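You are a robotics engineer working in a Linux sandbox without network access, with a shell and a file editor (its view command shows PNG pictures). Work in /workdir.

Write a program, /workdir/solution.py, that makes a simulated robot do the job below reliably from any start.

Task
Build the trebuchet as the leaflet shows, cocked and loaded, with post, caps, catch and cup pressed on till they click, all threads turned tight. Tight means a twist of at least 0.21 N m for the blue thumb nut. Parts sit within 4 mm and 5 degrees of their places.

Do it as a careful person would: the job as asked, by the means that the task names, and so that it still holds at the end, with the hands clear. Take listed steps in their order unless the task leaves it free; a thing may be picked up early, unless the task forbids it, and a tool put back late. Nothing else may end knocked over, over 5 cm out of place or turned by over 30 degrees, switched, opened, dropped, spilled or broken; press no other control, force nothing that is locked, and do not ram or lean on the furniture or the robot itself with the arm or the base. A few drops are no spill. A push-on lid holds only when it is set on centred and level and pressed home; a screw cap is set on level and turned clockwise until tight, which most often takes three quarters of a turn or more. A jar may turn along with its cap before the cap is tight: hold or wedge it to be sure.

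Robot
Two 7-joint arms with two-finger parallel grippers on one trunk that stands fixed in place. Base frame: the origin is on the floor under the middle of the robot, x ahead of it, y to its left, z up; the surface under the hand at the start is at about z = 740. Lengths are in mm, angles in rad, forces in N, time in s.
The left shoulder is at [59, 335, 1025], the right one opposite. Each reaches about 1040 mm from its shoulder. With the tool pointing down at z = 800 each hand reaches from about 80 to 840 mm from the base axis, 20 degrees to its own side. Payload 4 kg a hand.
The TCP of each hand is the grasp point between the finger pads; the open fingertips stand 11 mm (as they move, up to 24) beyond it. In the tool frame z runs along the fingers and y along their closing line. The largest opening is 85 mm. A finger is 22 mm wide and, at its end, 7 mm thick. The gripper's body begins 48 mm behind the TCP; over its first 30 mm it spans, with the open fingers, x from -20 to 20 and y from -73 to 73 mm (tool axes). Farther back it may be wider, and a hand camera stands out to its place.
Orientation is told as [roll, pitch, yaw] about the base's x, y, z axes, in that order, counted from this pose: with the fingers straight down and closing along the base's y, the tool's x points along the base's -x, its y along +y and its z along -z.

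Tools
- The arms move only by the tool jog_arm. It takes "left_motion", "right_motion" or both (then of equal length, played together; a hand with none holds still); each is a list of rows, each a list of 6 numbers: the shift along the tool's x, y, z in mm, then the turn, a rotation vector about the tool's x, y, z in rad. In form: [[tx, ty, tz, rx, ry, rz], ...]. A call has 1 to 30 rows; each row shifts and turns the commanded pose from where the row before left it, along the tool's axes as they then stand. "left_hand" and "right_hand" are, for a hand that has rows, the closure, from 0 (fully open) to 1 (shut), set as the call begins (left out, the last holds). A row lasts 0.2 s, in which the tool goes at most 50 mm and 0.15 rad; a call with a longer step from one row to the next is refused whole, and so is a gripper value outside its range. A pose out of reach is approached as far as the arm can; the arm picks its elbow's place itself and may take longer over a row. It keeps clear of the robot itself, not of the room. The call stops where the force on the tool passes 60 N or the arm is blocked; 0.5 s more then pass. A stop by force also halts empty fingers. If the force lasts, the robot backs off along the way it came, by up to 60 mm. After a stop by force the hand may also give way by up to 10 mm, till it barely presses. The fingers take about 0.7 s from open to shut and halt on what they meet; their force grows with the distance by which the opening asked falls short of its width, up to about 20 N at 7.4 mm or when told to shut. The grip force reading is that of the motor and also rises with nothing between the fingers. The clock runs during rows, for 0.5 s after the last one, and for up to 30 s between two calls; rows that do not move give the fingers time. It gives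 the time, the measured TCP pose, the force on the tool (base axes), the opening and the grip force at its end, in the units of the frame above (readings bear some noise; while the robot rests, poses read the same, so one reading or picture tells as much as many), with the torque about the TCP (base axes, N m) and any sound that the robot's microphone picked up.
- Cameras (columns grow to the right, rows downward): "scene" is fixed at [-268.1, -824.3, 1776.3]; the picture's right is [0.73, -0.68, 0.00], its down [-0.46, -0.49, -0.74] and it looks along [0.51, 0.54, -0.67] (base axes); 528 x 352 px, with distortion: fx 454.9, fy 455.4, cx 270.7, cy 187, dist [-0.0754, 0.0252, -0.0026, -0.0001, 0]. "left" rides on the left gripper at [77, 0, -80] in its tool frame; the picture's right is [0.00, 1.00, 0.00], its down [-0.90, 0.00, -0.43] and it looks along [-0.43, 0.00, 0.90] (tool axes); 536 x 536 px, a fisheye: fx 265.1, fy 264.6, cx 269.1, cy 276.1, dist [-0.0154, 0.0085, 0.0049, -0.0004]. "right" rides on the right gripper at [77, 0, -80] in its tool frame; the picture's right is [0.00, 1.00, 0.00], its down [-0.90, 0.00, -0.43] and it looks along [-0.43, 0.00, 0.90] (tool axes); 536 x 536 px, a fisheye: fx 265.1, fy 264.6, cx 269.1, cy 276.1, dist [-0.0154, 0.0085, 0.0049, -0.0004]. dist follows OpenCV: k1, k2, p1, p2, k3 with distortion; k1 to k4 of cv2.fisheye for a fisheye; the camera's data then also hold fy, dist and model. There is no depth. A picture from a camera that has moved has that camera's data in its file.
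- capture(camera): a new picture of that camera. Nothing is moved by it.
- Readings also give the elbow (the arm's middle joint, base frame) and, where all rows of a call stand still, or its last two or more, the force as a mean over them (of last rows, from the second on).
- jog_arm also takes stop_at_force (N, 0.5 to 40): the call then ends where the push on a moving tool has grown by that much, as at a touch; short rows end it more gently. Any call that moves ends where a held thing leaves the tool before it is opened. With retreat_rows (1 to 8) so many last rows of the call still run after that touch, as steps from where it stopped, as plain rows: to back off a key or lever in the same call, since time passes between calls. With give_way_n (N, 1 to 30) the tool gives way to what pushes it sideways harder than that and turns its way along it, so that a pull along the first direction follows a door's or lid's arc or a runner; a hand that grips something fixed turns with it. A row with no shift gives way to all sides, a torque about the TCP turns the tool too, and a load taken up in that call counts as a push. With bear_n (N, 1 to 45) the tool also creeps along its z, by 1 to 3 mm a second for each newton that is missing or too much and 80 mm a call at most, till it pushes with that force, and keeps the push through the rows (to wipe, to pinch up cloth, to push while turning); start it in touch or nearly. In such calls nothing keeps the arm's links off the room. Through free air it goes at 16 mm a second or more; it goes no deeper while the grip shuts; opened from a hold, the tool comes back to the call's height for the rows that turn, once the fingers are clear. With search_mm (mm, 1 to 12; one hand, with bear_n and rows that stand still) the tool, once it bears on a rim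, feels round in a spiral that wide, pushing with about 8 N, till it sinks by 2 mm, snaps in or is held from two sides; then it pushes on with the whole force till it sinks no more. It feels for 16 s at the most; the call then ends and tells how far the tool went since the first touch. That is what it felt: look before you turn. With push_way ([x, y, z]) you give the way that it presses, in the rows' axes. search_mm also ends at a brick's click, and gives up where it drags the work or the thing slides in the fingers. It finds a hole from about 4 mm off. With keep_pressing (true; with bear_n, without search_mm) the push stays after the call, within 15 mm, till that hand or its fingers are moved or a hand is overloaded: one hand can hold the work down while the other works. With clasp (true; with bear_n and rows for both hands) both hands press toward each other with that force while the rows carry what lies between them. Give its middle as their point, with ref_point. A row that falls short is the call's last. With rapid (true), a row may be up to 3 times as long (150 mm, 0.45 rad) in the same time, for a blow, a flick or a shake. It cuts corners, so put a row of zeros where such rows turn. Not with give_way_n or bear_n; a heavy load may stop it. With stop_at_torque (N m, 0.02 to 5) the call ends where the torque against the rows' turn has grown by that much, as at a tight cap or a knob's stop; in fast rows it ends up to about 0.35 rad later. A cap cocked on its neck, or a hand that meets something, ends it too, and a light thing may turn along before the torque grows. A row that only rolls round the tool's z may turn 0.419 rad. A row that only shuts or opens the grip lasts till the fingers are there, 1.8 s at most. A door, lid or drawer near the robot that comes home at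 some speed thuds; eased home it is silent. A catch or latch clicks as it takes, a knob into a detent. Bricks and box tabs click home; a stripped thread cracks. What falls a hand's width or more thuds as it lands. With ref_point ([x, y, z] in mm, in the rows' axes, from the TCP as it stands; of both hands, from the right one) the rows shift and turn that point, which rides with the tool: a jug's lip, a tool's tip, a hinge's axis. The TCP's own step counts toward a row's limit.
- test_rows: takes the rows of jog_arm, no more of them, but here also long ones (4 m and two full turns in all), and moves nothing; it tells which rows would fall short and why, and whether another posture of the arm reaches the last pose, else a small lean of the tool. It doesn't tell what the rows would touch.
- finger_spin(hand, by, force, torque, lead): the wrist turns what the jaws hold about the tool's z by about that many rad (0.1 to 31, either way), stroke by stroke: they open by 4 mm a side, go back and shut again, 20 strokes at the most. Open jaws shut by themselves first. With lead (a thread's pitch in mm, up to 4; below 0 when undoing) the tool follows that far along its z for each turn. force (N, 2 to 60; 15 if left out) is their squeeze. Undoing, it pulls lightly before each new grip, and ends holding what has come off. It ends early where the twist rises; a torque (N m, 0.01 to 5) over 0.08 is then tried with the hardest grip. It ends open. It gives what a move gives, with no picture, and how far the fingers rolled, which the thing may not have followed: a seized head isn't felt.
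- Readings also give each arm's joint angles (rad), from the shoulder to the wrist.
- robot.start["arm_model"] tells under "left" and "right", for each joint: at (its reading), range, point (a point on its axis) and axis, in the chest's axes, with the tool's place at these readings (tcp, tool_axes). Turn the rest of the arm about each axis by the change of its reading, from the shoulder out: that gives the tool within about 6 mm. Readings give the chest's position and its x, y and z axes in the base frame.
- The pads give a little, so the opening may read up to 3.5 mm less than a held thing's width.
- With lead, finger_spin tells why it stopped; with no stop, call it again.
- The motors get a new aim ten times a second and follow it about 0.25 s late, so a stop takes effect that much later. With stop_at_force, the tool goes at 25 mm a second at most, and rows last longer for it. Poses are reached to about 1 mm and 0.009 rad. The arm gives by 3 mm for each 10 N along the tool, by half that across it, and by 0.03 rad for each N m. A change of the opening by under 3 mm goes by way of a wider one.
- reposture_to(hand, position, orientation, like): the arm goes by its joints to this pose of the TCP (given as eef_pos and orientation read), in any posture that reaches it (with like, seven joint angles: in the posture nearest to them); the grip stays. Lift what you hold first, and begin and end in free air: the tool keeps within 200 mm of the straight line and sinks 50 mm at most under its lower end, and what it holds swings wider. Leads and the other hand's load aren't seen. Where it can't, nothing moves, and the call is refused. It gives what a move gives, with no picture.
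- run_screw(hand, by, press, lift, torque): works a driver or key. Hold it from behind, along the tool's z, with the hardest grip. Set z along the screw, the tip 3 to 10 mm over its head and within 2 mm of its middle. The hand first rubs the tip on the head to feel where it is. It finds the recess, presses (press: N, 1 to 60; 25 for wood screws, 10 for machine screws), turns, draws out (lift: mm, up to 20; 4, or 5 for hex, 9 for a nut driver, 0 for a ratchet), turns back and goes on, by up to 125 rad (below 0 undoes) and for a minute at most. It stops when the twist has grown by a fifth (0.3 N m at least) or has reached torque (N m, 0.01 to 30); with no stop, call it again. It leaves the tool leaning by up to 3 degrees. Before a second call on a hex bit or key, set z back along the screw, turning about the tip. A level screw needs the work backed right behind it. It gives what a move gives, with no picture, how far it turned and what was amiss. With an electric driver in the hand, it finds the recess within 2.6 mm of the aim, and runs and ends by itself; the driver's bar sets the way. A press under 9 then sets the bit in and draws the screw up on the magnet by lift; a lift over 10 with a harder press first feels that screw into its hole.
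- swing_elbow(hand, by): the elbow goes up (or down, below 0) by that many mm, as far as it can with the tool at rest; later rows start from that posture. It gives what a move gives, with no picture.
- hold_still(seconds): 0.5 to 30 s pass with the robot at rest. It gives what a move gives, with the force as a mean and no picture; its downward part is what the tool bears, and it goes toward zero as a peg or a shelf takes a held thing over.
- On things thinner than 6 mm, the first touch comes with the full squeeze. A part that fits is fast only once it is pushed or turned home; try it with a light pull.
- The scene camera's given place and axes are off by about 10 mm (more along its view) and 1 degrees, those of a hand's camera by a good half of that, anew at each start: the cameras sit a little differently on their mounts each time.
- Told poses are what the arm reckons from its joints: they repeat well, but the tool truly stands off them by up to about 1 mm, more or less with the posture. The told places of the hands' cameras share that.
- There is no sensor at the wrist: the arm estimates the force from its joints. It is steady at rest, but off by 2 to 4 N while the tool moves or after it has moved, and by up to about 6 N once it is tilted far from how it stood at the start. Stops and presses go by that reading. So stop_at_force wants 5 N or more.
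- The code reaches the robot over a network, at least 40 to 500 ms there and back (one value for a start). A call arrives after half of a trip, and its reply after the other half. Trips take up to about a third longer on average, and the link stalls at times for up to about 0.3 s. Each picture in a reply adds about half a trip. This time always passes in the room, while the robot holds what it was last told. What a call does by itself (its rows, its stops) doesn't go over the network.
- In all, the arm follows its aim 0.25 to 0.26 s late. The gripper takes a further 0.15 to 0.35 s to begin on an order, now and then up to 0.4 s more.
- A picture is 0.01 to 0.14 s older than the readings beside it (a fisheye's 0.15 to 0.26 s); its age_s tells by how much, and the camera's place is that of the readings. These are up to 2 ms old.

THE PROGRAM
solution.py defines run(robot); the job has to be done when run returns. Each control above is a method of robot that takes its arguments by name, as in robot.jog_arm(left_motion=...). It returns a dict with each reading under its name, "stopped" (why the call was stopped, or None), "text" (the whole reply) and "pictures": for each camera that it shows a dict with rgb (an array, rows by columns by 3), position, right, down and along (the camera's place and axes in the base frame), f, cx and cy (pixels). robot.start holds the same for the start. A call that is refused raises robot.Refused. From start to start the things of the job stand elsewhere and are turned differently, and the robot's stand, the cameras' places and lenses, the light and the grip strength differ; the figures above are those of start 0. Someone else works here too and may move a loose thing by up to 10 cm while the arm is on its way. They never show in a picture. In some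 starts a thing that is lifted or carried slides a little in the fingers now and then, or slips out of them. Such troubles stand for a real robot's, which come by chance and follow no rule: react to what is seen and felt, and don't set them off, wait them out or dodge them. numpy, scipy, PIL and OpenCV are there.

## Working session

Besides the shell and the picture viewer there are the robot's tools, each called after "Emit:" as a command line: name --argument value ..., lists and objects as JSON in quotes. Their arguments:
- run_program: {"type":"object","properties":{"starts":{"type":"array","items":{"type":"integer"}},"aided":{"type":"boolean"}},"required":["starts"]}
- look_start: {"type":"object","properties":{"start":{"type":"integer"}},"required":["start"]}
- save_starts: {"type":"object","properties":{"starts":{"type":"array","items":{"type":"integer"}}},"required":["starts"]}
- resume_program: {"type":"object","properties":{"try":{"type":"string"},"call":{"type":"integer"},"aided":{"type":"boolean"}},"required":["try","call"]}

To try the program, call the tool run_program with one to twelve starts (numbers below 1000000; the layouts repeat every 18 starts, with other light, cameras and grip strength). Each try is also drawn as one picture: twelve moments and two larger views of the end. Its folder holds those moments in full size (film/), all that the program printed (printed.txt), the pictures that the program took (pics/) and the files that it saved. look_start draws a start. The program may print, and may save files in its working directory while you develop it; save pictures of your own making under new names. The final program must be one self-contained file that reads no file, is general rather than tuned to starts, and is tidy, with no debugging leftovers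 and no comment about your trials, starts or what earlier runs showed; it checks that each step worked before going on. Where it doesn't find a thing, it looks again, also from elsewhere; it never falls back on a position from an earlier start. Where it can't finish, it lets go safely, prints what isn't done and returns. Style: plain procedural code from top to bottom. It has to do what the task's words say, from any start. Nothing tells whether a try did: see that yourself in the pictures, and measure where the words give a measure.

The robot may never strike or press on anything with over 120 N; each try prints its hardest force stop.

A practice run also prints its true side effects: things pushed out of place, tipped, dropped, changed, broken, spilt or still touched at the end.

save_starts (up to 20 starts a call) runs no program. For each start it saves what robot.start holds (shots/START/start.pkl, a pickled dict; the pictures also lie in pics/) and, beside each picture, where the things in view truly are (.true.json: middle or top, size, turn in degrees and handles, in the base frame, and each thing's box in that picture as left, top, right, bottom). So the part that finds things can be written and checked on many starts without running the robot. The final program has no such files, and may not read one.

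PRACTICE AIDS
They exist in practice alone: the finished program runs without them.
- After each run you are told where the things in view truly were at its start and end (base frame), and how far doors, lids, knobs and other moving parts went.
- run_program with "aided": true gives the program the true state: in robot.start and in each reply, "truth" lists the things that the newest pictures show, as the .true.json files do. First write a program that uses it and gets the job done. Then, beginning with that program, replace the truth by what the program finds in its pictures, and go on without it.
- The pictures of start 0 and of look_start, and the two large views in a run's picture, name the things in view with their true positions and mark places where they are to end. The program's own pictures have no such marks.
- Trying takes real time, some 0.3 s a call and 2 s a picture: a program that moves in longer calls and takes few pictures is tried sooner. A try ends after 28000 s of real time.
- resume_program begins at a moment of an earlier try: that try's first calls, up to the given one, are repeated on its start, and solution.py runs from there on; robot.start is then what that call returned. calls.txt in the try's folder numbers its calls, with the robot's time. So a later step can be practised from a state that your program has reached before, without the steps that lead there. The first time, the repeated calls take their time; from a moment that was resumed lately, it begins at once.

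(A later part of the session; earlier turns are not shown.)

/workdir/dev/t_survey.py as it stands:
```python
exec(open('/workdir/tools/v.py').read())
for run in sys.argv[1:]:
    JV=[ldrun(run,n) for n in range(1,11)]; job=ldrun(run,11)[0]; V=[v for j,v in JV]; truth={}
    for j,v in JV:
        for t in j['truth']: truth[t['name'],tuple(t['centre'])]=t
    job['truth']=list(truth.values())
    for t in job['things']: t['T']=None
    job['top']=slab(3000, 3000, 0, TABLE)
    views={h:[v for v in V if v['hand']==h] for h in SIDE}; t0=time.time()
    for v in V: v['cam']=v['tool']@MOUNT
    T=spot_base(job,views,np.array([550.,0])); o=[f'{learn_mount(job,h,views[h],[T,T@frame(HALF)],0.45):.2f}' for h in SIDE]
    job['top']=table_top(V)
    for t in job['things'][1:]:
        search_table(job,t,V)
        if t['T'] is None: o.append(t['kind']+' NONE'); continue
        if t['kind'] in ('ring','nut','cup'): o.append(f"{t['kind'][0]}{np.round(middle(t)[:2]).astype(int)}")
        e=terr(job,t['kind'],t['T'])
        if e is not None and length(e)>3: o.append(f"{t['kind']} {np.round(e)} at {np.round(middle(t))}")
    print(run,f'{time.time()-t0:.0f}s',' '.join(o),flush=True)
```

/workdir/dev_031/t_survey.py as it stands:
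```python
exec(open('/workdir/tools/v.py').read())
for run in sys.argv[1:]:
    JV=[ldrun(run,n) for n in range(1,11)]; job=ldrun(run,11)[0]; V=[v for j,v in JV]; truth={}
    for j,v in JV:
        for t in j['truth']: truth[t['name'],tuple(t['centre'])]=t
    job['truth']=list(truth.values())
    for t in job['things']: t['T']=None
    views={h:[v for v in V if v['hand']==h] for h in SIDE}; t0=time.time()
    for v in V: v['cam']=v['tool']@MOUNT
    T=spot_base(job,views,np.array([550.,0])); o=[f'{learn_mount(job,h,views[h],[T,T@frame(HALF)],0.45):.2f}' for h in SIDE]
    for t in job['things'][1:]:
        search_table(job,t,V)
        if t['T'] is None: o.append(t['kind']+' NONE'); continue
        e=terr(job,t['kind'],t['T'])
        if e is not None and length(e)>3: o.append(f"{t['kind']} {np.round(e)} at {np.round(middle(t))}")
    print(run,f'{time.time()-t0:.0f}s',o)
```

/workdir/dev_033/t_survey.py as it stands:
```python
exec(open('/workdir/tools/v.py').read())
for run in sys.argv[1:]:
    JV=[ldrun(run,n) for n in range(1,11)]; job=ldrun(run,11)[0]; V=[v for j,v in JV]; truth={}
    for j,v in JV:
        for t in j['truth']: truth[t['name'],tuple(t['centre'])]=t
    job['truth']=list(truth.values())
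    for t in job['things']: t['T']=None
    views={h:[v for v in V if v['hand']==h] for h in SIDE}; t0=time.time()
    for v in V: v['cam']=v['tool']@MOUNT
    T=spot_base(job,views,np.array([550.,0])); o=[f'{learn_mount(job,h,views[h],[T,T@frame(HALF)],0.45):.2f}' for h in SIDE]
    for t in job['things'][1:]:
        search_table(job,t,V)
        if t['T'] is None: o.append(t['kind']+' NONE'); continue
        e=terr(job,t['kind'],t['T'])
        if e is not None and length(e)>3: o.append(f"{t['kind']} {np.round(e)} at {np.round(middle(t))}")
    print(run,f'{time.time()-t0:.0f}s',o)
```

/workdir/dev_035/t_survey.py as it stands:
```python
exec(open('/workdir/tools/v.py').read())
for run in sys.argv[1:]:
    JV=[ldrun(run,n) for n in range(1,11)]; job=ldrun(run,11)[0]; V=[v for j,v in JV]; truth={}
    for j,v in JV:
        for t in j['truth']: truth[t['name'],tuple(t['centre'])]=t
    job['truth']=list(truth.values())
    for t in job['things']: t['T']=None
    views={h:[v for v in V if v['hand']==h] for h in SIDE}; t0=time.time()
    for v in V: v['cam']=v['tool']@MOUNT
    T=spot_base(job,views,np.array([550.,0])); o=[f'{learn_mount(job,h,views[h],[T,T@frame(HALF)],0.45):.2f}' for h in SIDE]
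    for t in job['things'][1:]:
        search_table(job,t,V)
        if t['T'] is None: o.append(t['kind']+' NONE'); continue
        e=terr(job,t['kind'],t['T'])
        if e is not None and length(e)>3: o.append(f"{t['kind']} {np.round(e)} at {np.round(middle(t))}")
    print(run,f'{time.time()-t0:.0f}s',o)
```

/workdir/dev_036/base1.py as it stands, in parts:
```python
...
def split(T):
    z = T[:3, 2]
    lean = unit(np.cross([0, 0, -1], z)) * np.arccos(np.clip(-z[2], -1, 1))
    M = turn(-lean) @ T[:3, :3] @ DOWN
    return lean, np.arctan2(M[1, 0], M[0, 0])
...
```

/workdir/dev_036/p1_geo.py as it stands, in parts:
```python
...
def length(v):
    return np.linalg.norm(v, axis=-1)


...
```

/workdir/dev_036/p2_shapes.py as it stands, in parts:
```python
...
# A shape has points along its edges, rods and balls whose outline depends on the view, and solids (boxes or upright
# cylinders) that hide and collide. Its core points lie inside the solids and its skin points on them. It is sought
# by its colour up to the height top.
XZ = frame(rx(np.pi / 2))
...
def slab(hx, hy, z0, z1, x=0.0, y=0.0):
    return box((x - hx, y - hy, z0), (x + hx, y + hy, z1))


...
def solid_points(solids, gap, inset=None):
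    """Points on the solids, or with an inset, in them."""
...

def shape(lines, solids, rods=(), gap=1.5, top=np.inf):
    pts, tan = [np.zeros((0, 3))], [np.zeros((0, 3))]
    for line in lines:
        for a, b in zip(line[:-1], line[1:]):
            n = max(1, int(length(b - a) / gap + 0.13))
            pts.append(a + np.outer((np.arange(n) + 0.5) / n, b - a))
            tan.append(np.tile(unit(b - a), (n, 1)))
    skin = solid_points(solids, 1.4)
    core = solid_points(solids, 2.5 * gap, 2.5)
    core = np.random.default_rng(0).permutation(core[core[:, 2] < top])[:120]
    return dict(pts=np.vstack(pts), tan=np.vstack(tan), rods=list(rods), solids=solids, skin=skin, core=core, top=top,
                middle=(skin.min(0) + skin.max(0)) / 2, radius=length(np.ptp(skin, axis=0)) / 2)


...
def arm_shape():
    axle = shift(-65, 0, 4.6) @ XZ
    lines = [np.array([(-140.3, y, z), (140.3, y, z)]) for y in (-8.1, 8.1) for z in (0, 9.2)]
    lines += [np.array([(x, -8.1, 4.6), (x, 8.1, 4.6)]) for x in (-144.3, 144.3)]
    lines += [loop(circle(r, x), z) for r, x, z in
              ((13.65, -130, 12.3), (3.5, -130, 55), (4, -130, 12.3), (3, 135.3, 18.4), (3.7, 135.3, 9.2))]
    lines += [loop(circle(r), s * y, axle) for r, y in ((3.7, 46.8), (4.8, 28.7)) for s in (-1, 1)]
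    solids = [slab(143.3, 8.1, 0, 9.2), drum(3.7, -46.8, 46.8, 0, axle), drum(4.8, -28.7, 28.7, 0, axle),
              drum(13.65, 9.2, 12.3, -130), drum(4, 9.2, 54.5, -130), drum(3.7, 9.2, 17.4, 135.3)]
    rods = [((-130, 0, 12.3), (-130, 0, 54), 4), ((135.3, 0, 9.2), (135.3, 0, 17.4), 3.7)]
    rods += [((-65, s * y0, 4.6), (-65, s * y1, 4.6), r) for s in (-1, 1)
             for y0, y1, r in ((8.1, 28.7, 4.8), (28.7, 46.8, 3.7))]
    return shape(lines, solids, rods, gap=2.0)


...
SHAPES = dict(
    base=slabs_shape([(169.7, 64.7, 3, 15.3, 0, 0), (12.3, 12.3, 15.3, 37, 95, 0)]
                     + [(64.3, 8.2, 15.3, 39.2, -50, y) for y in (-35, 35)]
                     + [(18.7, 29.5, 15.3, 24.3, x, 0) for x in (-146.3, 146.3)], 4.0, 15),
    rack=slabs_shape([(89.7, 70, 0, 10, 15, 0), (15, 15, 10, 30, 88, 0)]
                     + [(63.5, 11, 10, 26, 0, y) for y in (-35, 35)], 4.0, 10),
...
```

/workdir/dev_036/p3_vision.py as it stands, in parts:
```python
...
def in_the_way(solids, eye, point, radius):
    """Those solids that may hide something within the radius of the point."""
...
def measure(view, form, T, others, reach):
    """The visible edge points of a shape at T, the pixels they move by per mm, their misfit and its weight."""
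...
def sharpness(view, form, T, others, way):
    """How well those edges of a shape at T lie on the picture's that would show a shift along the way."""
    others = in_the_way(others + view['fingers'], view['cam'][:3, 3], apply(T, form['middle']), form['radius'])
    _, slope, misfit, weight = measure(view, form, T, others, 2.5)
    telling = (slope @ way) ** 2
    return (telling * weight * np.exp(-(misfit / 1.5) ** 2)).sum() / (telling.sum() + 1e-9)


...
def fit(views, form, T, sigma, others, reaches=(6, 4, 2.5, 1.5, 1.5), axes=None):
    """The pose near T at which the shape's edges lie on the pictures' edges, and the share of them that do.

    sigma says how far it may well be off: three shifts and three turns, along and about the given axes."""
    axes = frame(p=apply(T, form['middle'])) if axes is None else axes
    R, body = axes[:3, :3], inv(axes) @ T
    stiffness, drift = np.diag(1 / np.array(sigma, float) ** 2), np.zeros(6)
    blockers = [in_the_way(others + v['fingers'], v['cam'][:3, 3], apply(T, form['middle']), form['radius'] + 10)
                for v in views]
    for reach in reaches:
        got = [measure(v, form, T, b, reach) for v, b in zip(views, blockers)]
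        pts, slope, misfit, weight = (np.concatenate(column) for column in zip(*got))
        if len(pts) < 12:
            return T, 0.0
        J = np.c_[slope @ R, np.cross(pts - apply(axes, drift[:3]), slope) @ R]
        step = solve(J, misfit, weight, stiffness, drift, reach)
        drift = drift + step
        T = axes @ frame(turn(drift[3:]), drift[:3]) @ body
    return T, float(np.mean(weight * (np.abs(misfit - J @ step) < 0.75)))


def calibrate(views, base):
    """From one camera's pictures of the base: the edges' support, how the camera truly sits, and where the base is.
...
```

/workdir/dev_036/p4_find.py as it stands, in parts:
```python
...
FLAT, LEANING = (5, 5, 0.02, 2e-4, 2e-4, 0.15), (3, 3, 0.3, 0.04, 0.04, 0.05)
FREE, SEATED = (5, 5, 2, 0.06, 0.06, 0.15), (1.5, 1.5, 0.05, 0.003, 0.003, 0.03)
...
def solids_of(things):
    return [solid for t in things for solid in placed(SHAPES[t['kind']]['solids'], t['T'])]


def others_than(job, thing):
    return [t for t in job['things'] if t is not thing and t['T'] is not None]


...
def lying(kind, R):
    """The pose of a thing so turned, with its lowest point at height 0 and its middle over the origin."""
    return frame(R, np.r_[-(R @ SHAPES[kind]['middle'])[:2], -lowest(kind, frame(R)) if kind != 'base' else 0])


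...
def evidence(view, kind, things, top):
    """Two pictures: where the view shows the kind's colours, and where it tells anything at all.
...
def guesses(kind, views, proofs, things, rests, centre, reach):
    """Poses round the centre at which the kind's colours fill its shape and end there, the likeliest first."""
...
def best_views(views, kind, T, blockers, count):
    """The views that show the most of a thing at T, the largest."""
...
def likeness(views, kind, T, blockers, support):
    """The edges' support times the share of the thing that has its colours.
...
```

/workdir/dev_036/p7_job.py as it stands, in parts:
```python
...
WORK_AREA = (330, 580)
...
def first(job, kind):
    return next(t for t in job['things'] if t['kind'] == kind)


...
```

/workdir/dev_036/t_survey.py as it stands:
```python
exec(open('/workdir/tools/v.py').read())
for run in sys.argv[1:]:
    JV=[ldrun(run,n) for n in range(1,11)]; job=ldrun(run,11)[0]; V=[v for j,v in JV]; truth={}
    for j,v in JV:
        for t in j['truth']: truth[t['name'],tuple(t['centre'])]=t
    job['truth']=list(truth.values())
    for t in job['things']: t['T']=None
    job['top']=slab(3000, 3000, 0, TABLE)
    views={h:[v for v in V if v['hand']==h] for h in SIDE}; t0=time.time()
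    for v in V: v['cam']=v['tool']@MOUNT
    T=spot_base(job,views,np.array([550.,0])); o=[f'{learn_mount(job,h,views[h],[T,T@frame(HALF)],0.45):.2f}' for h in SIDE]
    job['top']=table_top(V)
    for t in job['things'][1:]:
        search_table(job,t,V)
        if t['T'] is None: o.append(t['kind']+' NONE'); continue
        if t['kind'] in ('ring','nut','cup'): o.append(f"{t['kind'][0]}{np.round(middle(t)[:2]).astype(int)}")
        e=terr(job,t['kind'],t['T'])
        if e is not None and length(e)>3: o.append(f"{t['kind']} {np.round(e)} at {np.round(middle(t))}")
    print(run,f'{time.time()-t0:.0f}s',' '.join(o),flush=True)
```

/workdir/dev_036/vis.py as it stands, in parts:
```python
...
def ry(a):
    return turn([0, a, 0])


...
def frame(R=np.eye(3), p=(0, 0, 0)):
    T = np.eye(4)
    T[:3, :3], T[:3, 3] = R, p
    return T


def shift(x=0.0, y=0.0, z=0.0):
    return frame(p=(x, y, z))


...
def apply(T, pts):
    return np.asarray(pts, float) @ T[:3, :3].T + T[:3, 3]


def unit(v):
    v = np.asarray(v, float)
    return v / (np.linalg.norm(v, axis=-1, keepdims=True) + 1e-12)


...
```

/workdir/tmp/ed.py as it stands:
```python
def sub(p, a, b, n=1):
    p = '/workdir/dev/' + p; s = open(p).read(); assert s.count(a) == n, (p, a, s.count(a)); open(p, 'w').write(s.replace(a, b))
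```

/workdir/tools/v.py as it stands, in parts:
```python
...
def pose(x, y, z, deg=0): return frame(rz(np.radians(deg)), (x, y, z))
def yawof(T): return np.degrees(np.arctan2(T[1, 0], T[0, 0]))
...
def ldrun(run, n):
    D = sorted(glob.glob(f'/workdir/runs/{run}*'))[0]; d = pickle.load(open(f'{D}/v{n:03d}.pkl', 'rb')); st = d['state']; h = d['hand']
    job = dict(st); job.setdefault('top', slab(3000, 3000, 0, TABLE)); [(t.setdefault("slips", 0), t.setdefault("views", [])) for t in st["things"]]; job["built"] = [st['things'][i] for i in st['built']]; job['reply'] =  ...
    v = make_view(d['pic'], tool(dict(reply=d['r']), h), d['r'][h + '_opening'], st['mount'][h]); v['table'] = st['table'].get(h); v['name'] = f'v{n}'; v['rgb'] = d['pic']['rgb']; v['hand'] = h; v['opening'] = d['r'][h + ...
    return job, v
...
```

View /workdir/tmp/a.png

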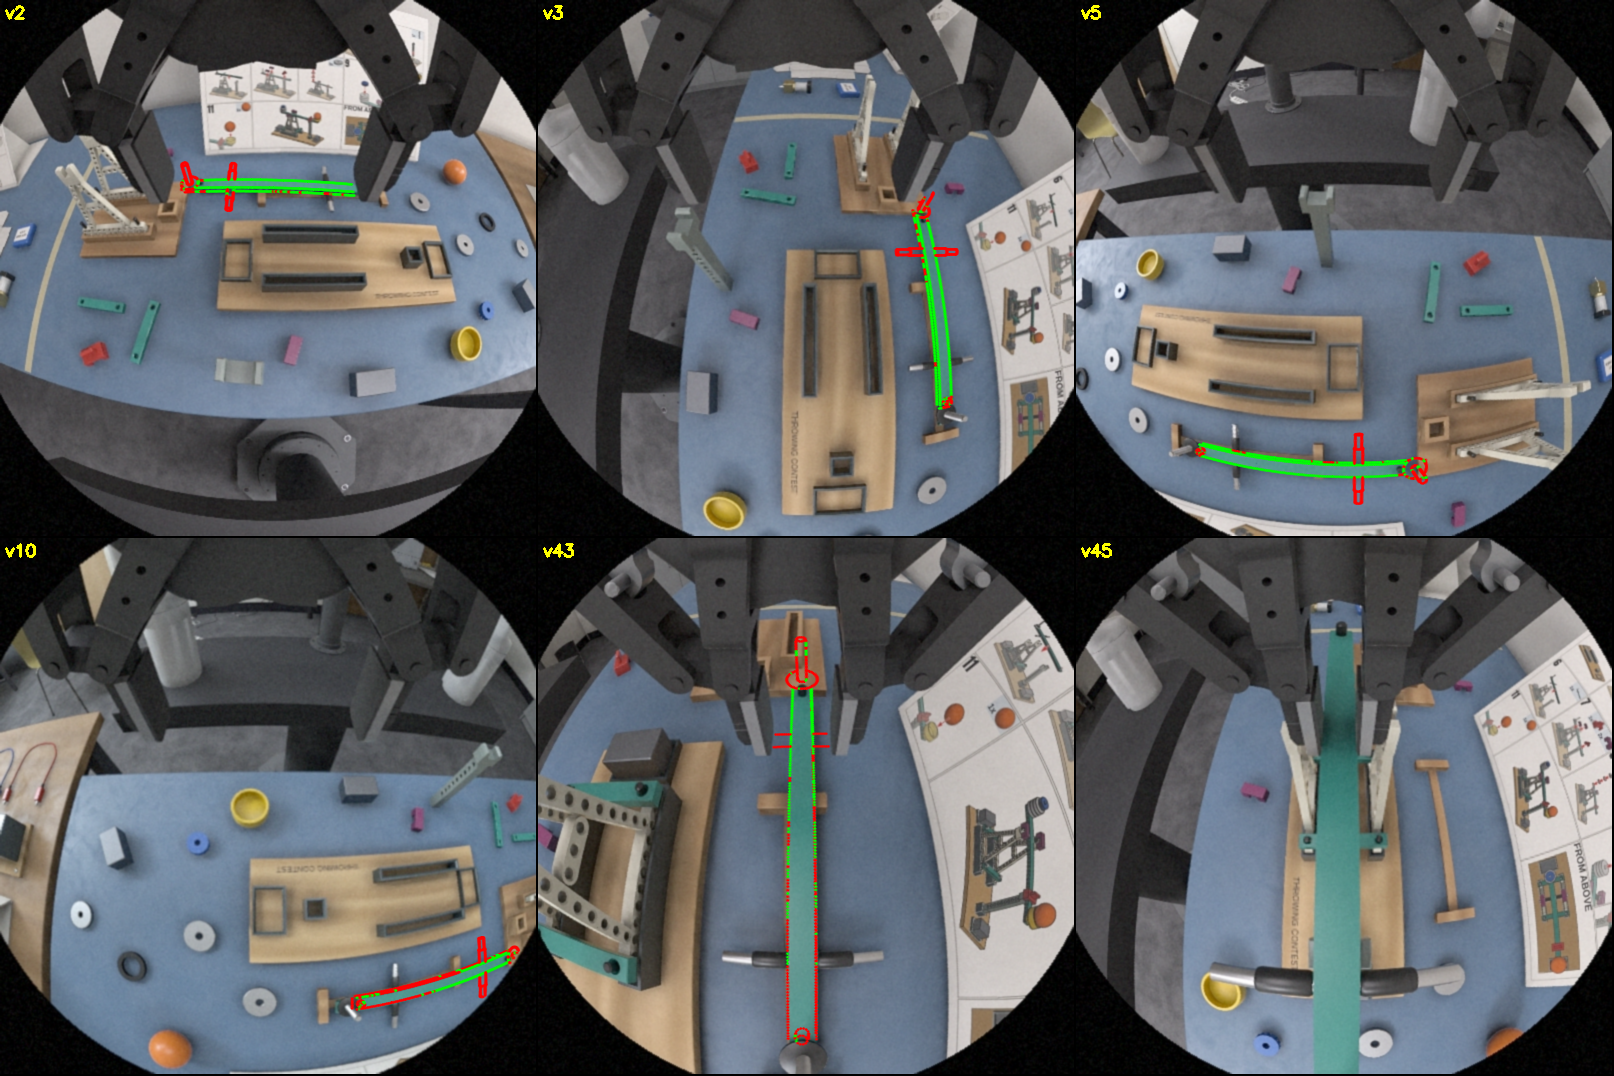

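```bash
cd /workdir; cat > tmp/a.py <<'E'
exec(open('/workdir/tools/v.py').read())
run='036_start119'
job,_=ldrun(run,15); V=[ldrun(run,n)[1] for n in range(1,11)]
for v in V: v['table']=job['table'][v['hand']]; v['cam']=v['tool']@job['mount'][v['hand']]
arm=first(job,'arm'); k=[i for i,t in enumerate(job['things']) if t is arm][0]
for t in job['things'][k:]: t['T']=None
things=others_than(job,arm); bl=solids_of(things)
seeds=guesses('arm',V,[evidence(v,'arm',things,job['top']) for v in V],things,[shift(z=12.5)@lying('arm',np.eye(3))],first(job,'base')['T'][:2,3],WORK_AREA)
for S in seeds+[pose(637,78,752,91)@frame(ry(a)) for a in (-.05,.05)]:
    o=[]
    for sg in (FLAT,FREE):
        use=best_views(V,'arm',S,bl,5); T,s=fit(use,SHAPES['arm'],S,sg,bl); o.append(f"{T[:3,3]} y{yawof(T):.0f} p{np.degrees(T[2,0]):.1f} s{s:.2f} q{likeness(use,'arm',T,bl,s):.2f} sh{np.mean([sharpness(v,SHAPES['arm'],T,bl,T[:3,0]) for v in use]):.2f}")
    print(S[:3,3],f'{yawof(S):.0f}',*o)
E
python3 tmp/a.py; grep -h "judge arm 10" runs/03[0-6]*/log.txt | awk '{print $6,$7,$8}' | awk 'NR%2==0' | tr '\n' ' ' | sed 's/10 [0-9]* q//g'
```

```text
[636.57 102.37 752.65] -90 [636.05 101.89 752.65] y-91 p-0.0 s0.43 q0.32 sh0.13 [638.99 100.52 749.71] y-89 p-3.0 s0.44 q0.33 sh0.16
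[636.57  80.22 752.65] 90 [635.93  77.84 752.65] y89 p0.0 s0.53 q0.35 sh0.58 [635.93  78.14 753.59] y91 p2.4 s0.60 q0.39 sh0.64
[636.57 143.22 752.65] 90 [636.3  141.7  752.66] y89 p0.0 s0.44 q0.28 sh0.15 [635.87 143.31 753.9 ] y90 p2.3 s0.49 q0.31 sh0.14
[636.57  39.37 752.65] -90 [635.35  40.83 752.65] y-91 p-0.0 s0.37 q0.24 sh0.14 [639.56  41.33 747.16] y-89 p-2.3 s0.37 q0.24 sh0.14
[632.08 165.37 752.65] -86 [636.09 166.04 752.65] y-90 p-0.0 s0.48 q0.27 sh0.21 [637.94 168.02 751.69] y-90 p0.8 s0.39 q0.22 sh0.24
[632.09  -5.28 752.65] 82 [632.18  -5.75 752.65] y86 p0.0 s0.22 q0.07 sh0.22 [634.06  -6.84 754.79] y87 p1.3 s0.27 q0.10 sh0.22
[637.  78. 752.] 91 [636.36  78.41 752.02] y91 p2.9 s0.59 q0.39 sh0.64 [635.95  78.12 753.57] y90 p2.4 s0.59 q0.39 sh0.64
[637.  78. 752.] 91 [636.12  76.65 751.99] y88 p-2.9 s0.45 q0.30 sh0.49 [635.89  78.16 753.58] y91 p2.4 s0.60 q0.40 sh0.64
0.39 0.50 0.55 0.50 0.39 0.52 0.52 0.42 0.47 0.52 0.51 0.53 0.52 0.51 0.50 0.52 0.49 0.52 0.50 0.48 0.44 0.47 0.54 0.43 0.56 0.36 0.36 0.45 0.49 0.44 0.52 0.50 0.55 0.47 0.51 0.39 0.39 0.49 0.45 0.51 0.50 0.40 0.40 0.46 0.46 0.47 0.43 0.50 0.43 0.47 0.48 0.37 0.37 0.51 0.51 0.49 0.50 0.52 0.51 0.51 0.53 0.50 0.54 0.54 0.49 0.35 0.11 0.13 0.46 0.51 0.47 0.53 
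```

```bash
cd /workdir; pkill -f t_survey.py; wc -l tmp/s_all.txt; grep -c NONE tmp/s_all.txt; cat > tmp/a.py <<'E'
exec(open('/workdir/tools/v.py').read())
import collections,re
R=collections.defaultdict(list)
def ratio(views,kind,T,bl,sigma):
    form=SHAPES[kind]; T,s=fit(views,form,T,sigma,bl)
    got=[measure(v,form,T,in_the_way(bl+v['fingers'],v['cam'][:3,3],apply(T,form['middle']),form['radius']+10),1.5) for v in views]
    pts,slope,mis,w=(np.concatenate(c) for c in zip(*got))
    if len(pts)<12: return None
    good=w*(np.abs(mis)<.75); ax=np.ptp(form['skin'],axis=0).argmax(); tel=(unit(slope)@T[:3,ax])**2
    return good.mean(),(tel@good+3*good.mean())/(tel.sum()+3),tel.sum()
for D in sorted(glob.glob('/workdir/runs/03[256]_start*'))[int(sys.argv[1])::2]:
    run=os.path.basename(D)
    job,_=ldrun(run,11); V=[ldrun(run,n)[1] for n in range(1,11)]
    for v in V: v['cam']=v['tool']@job['mount'][v['hand']]
    for t in job['things']:
        if t['kind'] in ('arm','tie','post','tower','cap','block','catch') and t['T'] is not None:
            bl=solids_of(others_than(job,t)); r=ratio(best_views(V,t['kind'],t['T'],bl,5),t['kind'],t['T'],bl,LEANING)
            if r: R[t['kind'],'survey'].append(r+(run,))
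    L=open(D+'/log.txt').read().split('\n')
    for i,l in enumerate(L):
        m=re.search(r' v(\d+)\]   judge (arm|tie|post|tower|cap) 1 1 q([\d.]+) \[(.*?)\] y(-?\d+) t([\d.]+) err\[(.*?)\]',l)
        if m and length(np.array(m.group(7).split(),float))<2.5 and float(m.group(6))<5:
            job,v=ldrun(run,int(m.group(1))); kind=m.group(2); T=pose(*map(float,m.group(4).split()),float(m.group(5)))
            t=min([t for t in job['things'] if t['kind']==kind and t['T'] is not None],key=lambda t:length((t['T']-T)[:3,3]))
            if length((t['T']-T)[:3,3])>6: continue
            r=ratio([v],kind,t['T'],solids_of(others_than(job,t)),LEANING)
            if r: R[kind,'seated' if 'IS_SEATED' in L[i+1] else 'take'].append(r+(run+' v'+m.group(1),))
for k,v in sorted(R.items()):
    a=np.array([x[:3] for x in v]); q=a[:,1]/a[:,0]; print(k,len(v),'s',np.percentile(a[:,0],[0,50]),'ratio',np.percentile(q,[0,5,25,50]),'n',np.percentile(a[:,2],[0,50]),v[q.argmin()][3])
E
python3 tmp/a.py 0 > tmp/s1.txt & python3 tmp/a.py 1 > tmp/s2.txt; wait; cat tmp/s1.txt tmp/s2.txt | sort
```

```text
44 tmp/s_all.txt
0
('arm', 'seated') 15 s [0.76 0.81] ratio [0.61 0.64 0.71 0.76] n [ 22.88 129.19] 035_start102 v75
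('arm', 'seated') 16 s [0.8  0.86] ratio [0.62 0.66 0.72 0.8 ] n [22.79 41.63] 032_start62 v48
('arm', 'survey') 18 s [0.49 0.74] ratio [0.2  0.74 0.87 0.9 ] n [799.13 859.53] 036_start119
('arm', 'survey') 18 s [0.57 0.72] ratio [0.81 0.83 0.87 0.9 ] n [841.74 915.94] 036_start118
('arm', 'take') 15 s [0.79 0.83] ratio [0.62 0.62 0.65 0.74] n [ 28.55 137.2 ] 036_start112 v43
('arm', 'take') 17 s [0.8  0.88] ratio [0.64 0.65 0.75 0.77] n [30.31 46.61] 036_start117 v58
('block', 'survey') 35 s [0.65 0.8 ] ratio [0.87 0.89 0.95 0.99] n [225.48 327.5 ] 035_start105
('block', 'survey') 36 s [0.68 0.82] ratio [0.86 0.89 0.92 0.99] n [148.39 354.63] 036_start118
('cap', 'seated') 28 s [0.78 0.86] ratio [0.84 0.87 0.93 0.97] n [22.25 54.46] 036_start122 v59
('cap', 'seated') 32 s [0.72 0.87] ratio [0.79 0.92 0.96 0.99] n [15.96 53.5 ] 032_start87 v57
('cap', 'survey') 36 s [0.64 0.81] ratio [0.9  0.92 0.96 0.98] n [ 37.37 179.41] 035_start104
('cap', 'survey') 36 s [0.7  0.83] ratio [0.73 0.91 0.95 0.98] n [ 52.11 206.69] 032_start62
('cap', 'take') 29 s [0.73 0.88] ratio [0.74 0.88 0.97 1.02] n [21.74 54.35] 032_start85 v55
('cap', 'take') 37 s [0.74 0.88] ratio [0.78 0.9  0.94 0.98] n [ 3.71 54.13] 036_start121 v57
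('catch', 'survey') 18 s [0.65 0.8 ] ratio [0.96 0.97 1.01 1.02] n [323.03 407.81] 036_start114
('catch', 'survey') 18 s [0.74 0.79] ratio [0.95 0.96 0.99 1.  ] n [204.37 405.55] 032_start78
('post', 'seated') 14 s [0.59 0.69] ratio [0.64 0.69 0.73 0.8 ] n [3.51 5.55] 035_start110 v42
('post', 'seated') 17 s [0.56 0.65] ratio [0.66 0.69 0.74 0.8 ] n [ 4.07 22.32] 036_start121 v44
('post', 'survey') 18 s [0.48 0.73] ratio [0.86 0.88 0.93 0.98] n [47.42 98.04] 035_start101
('post', 'survey') 18 s [0.57 0.7 ] ratio [0.69 0.76 0.93 0.98] n [ 30.53 117.16] 035_start104
('post', 'take') 18 s [0.54 0.74] ratio [0.43 0.51 0.59 0.73] n [ 3.39 18.26] 035_start111 v102
('post', 'take') 29 s [0.5  0.69] ratio [0.55 0.6  0.72 0.81] n [ 4.11 12.37] 032_start72 v42
('tie', 'seated') 31 s [0.71 0.86] ratio [0.47 0.48 0.66 0.77] n [28.68 31.07] 036_start120 v34
('tie', 'seated') 33 s [0.76 0.85] ratio [0.58 0.63 0.69 0.77] n [28.99 31.06] 036_start113 v34
('tie', 'survey') 36 s [0.71 0.88] ratio [0.61 0.85 0.93 0.96] n [104.89 211.25] 035_start105
('tie', 'survey') 36 s [0.73 0.88] ratio [0.76 0.83 0.91 0.93] n [162.84 219.81] 035_start104
('tie', 'take') 35 s [0.87 0.96] ratio [0.78 0.93 0.97 0.98] n [32.69 35.67] 032_start62 v35
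('tie', 'take') 36 s [0.79 0.96] ratio [0.69 0.92 0.97 0.98] n [23.94 35.48] 036_start118 v38
('tower', 'seated') 34 s [0.64 0.78] ratio [0.91 0.91 0.93 0.95] n [13.13 38.72] 032_start72 v30
('tower', 'seated') 34 s [0.65 0.76] ratio [0.89 0.91 0.93 0.95] n [10.72 38.32] 036_start123 v26
('tower', 'survey') 36 s [0.55 0.72] ratio [0.74 0.79 0.86 0.91] n [ 30.75 165.29] 035_start102
('tower', 'survey') 36 s [0.57 0.75] ratio [0.82 0.85 0.89 0.94] n [117.37 183.76] 032_start87
('tower', 'take') 36 s [0.63 0.76] ratio [0.91 0.92 0.95 0.97] n [ 9.96 36.86] 032_start72 v23
('tower', 'take') 37 s [0.67 0.76] ratio [0.91 0.93 0.96 0.97] n [ 8.11 35.79] 035_start109 v28
```

```bash
cd /workdir; cat > tmp/e1.py <<'E'
exec(open('/workdir/tmp/ed.py').read())
sub('p2_shapes.py', "def shape(lines, solids, rods=(), gap=1.5, top=np.inf):", "def shape(lines, solids, rods=(), gap=1.5, top=np.inf, painted=None):")
sub('p2_shapes.py', "core = solid_points(solids, 2.5 * gap, 2.5)", "core = solid_points(painted or solids, 2.5 * gap, 2.5)")
sub('p2_shapes.py', "radius=length(np.ptp(skin, axis=0)) / 2)", "radius=length(np.ptp(skin, axis=0)) / 2,\n                long=np.ptp(skin, axis=0).argmax())")
sub('p2_shapes.py', "    return shape(lines, solids, rods, gap=2.0)", "    return shape(lines, solids, rods, gap=2.0, painted=[slab(128, 8.1, 0, 9.2, 14)])")
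sub('p2_shapes.py', "Its core points lie inside the solids and its skin points on them. It is sought\n# by its colour up to the height top.", "Its skin points lie on the solids and its core points inside those that are\n# painted in its colour. It is sought by that colour up to the height top.")
sub('p3_vision.py', '''    sigma says how far it may well be off: three shifts and three turns, along and about the given axes."""''',
'''    sigma says how far it may well be off: three shifts and three turns, along and about the given axes. A long
    thing's sides also fit when it is shifted or reversed, so the edges that run across it have to fit too."""''')
sub('p3_vision.py', '''    return T, float(np.mean(weight * (np.abs(misfit - J @ step) < 0.75)))


def calibrate''', '''    good, across = weight * (np.abs(misfit - J @ step) < 0.75), (unit(slope) @ T[:3, form['long']]) ** 2
    return T, min(good.mean(), 2 * (across @ good + 5 * good.mean()) / (across.sum() + 5))


def calibrate''')
E
python3 tmp/e1.py; sed -i 's/for t in job\[.things.\]\[1:\]:/for t in job["things"][1:int(os.environ.get("N",99))]:/' dev/t_survey.py; sed -i "s/        if t\['T'\] is None: o.append/        if t['kind'] in ('arm','post') and t['T'] is not None: o.append(f\"{t['kind']}q{judge(job,t,V,[t['T']],LEANING)[1]:.2f}\")\n        if t['T'] is None: o.append/" dev/t_survey.py; (N=8 python3 dev/t_survey.py 036_start119 035_start101 032_start83 036_start113 > tmp/s1.txt &  N=8 python3 dev/t_survey.py 035_start111 035_start107 036_start118 036_start112 > tmp/s2.txt; wait); cat tmp/s1.txt tmp/s2.txt; grep -l "judge arm 10 [0-9]* q0.1" runs/03[0-6]*/log.txt
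```

```text
036_start119 38s 0.81 0.76 postq0.64 armq0.68
035_start101 34s 0.72 0.77 postq0.72 armq0.78
032_start83 33s 0.81 0.77 postq0.79 armq0.78
036_start113 39s 0.79 0.80 postq0.55 armq0.78
035_start111 37s 0.79 0.80 postq0.68 armq0.70
035_start107 33s 0.79 0.76 postq0.73 armq0.72
036_start118 36s 0.76 0.77 postq0.82 armq0.70
036_start112 32s 0.75 0.80 postq0.61 armq0.75
runs/036_start119/log.txt
```

```bash
cd /workdir; for s in 112 113 114 115 116 117 118 120 121 122 123; do echo -n "== $s "; grep -E "RELAY|NOT TAKEN|PUT F|BACK_OFF|SEEK|IS_SEATED F|PUSH|NOFIT|search_mm|left the|TRUTH" runs/036_start$s/log.txt | sed -E 's/^\[([0-9]+)s[^]]*\] */\1 /; s/ tips.*\] +y.* t([0-9.]+) ?(RELAY)?.*/ t\1 \2/; s/ cost/ /; s/ w[0-9.]+//; s/ +/ /g; s/TAKE //; s/ None//; s/ False//; s/NOT TAKEN.*/NT/; s/> jog.*left the.*/LOST/; s/> jog.*search.*/SEARCH/; s/ left/ L/; s/ right/ R/' | tr '\n' ';' | cut -c1-900; echo; done
```

```text
== 112 
== 113 
== 114 
== 115 200 LOST;200 PUT;223 SEEK;393 tie L 9.8 t0.0 ;429 LOST;429 PUT;453 SEEK;

== 116 
== 117 535 post L 2.6 t0.0 ;

== 118 
== 120 
== 121 702 BACK_OFF;702 NT;733 SEEK;733 NT;838 base NOFIT err[-0.5 0.2 2.1];

== 122 
== 123 833 LOST;833 PUT;861 SEEK;
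```

```bash
cd /workdir && cat tools/mk.sh && wc -l dev/p*.py && ls
```

```text
#!/bin/bash
cd /workdir; cat dev/p[1-9]_*.py > solution.py
for f in "$@"; do cat dev/$f.py >> solution.py; done
python3 -m pyflakes solution.py 2>/dev/null; python3 -c "import ast;ast.parse(open('/workdir/solution.py').read())"; wc -l solution.py
   73 dev/p1_geo.py
  186 dev/p2_shapes.py
  204 dev/p3_vision.py
  305 dev/p4_find.py
  225 dev/p5_move.py
  159 dev/p6_plan.py
  526 dev/p7_job.py
 1678 total
dev
dev_029
dev_030
dev_031
dev_033
dev_035
dev_036
pics
runs
shots
solution.py
start0
tmp
tools
```

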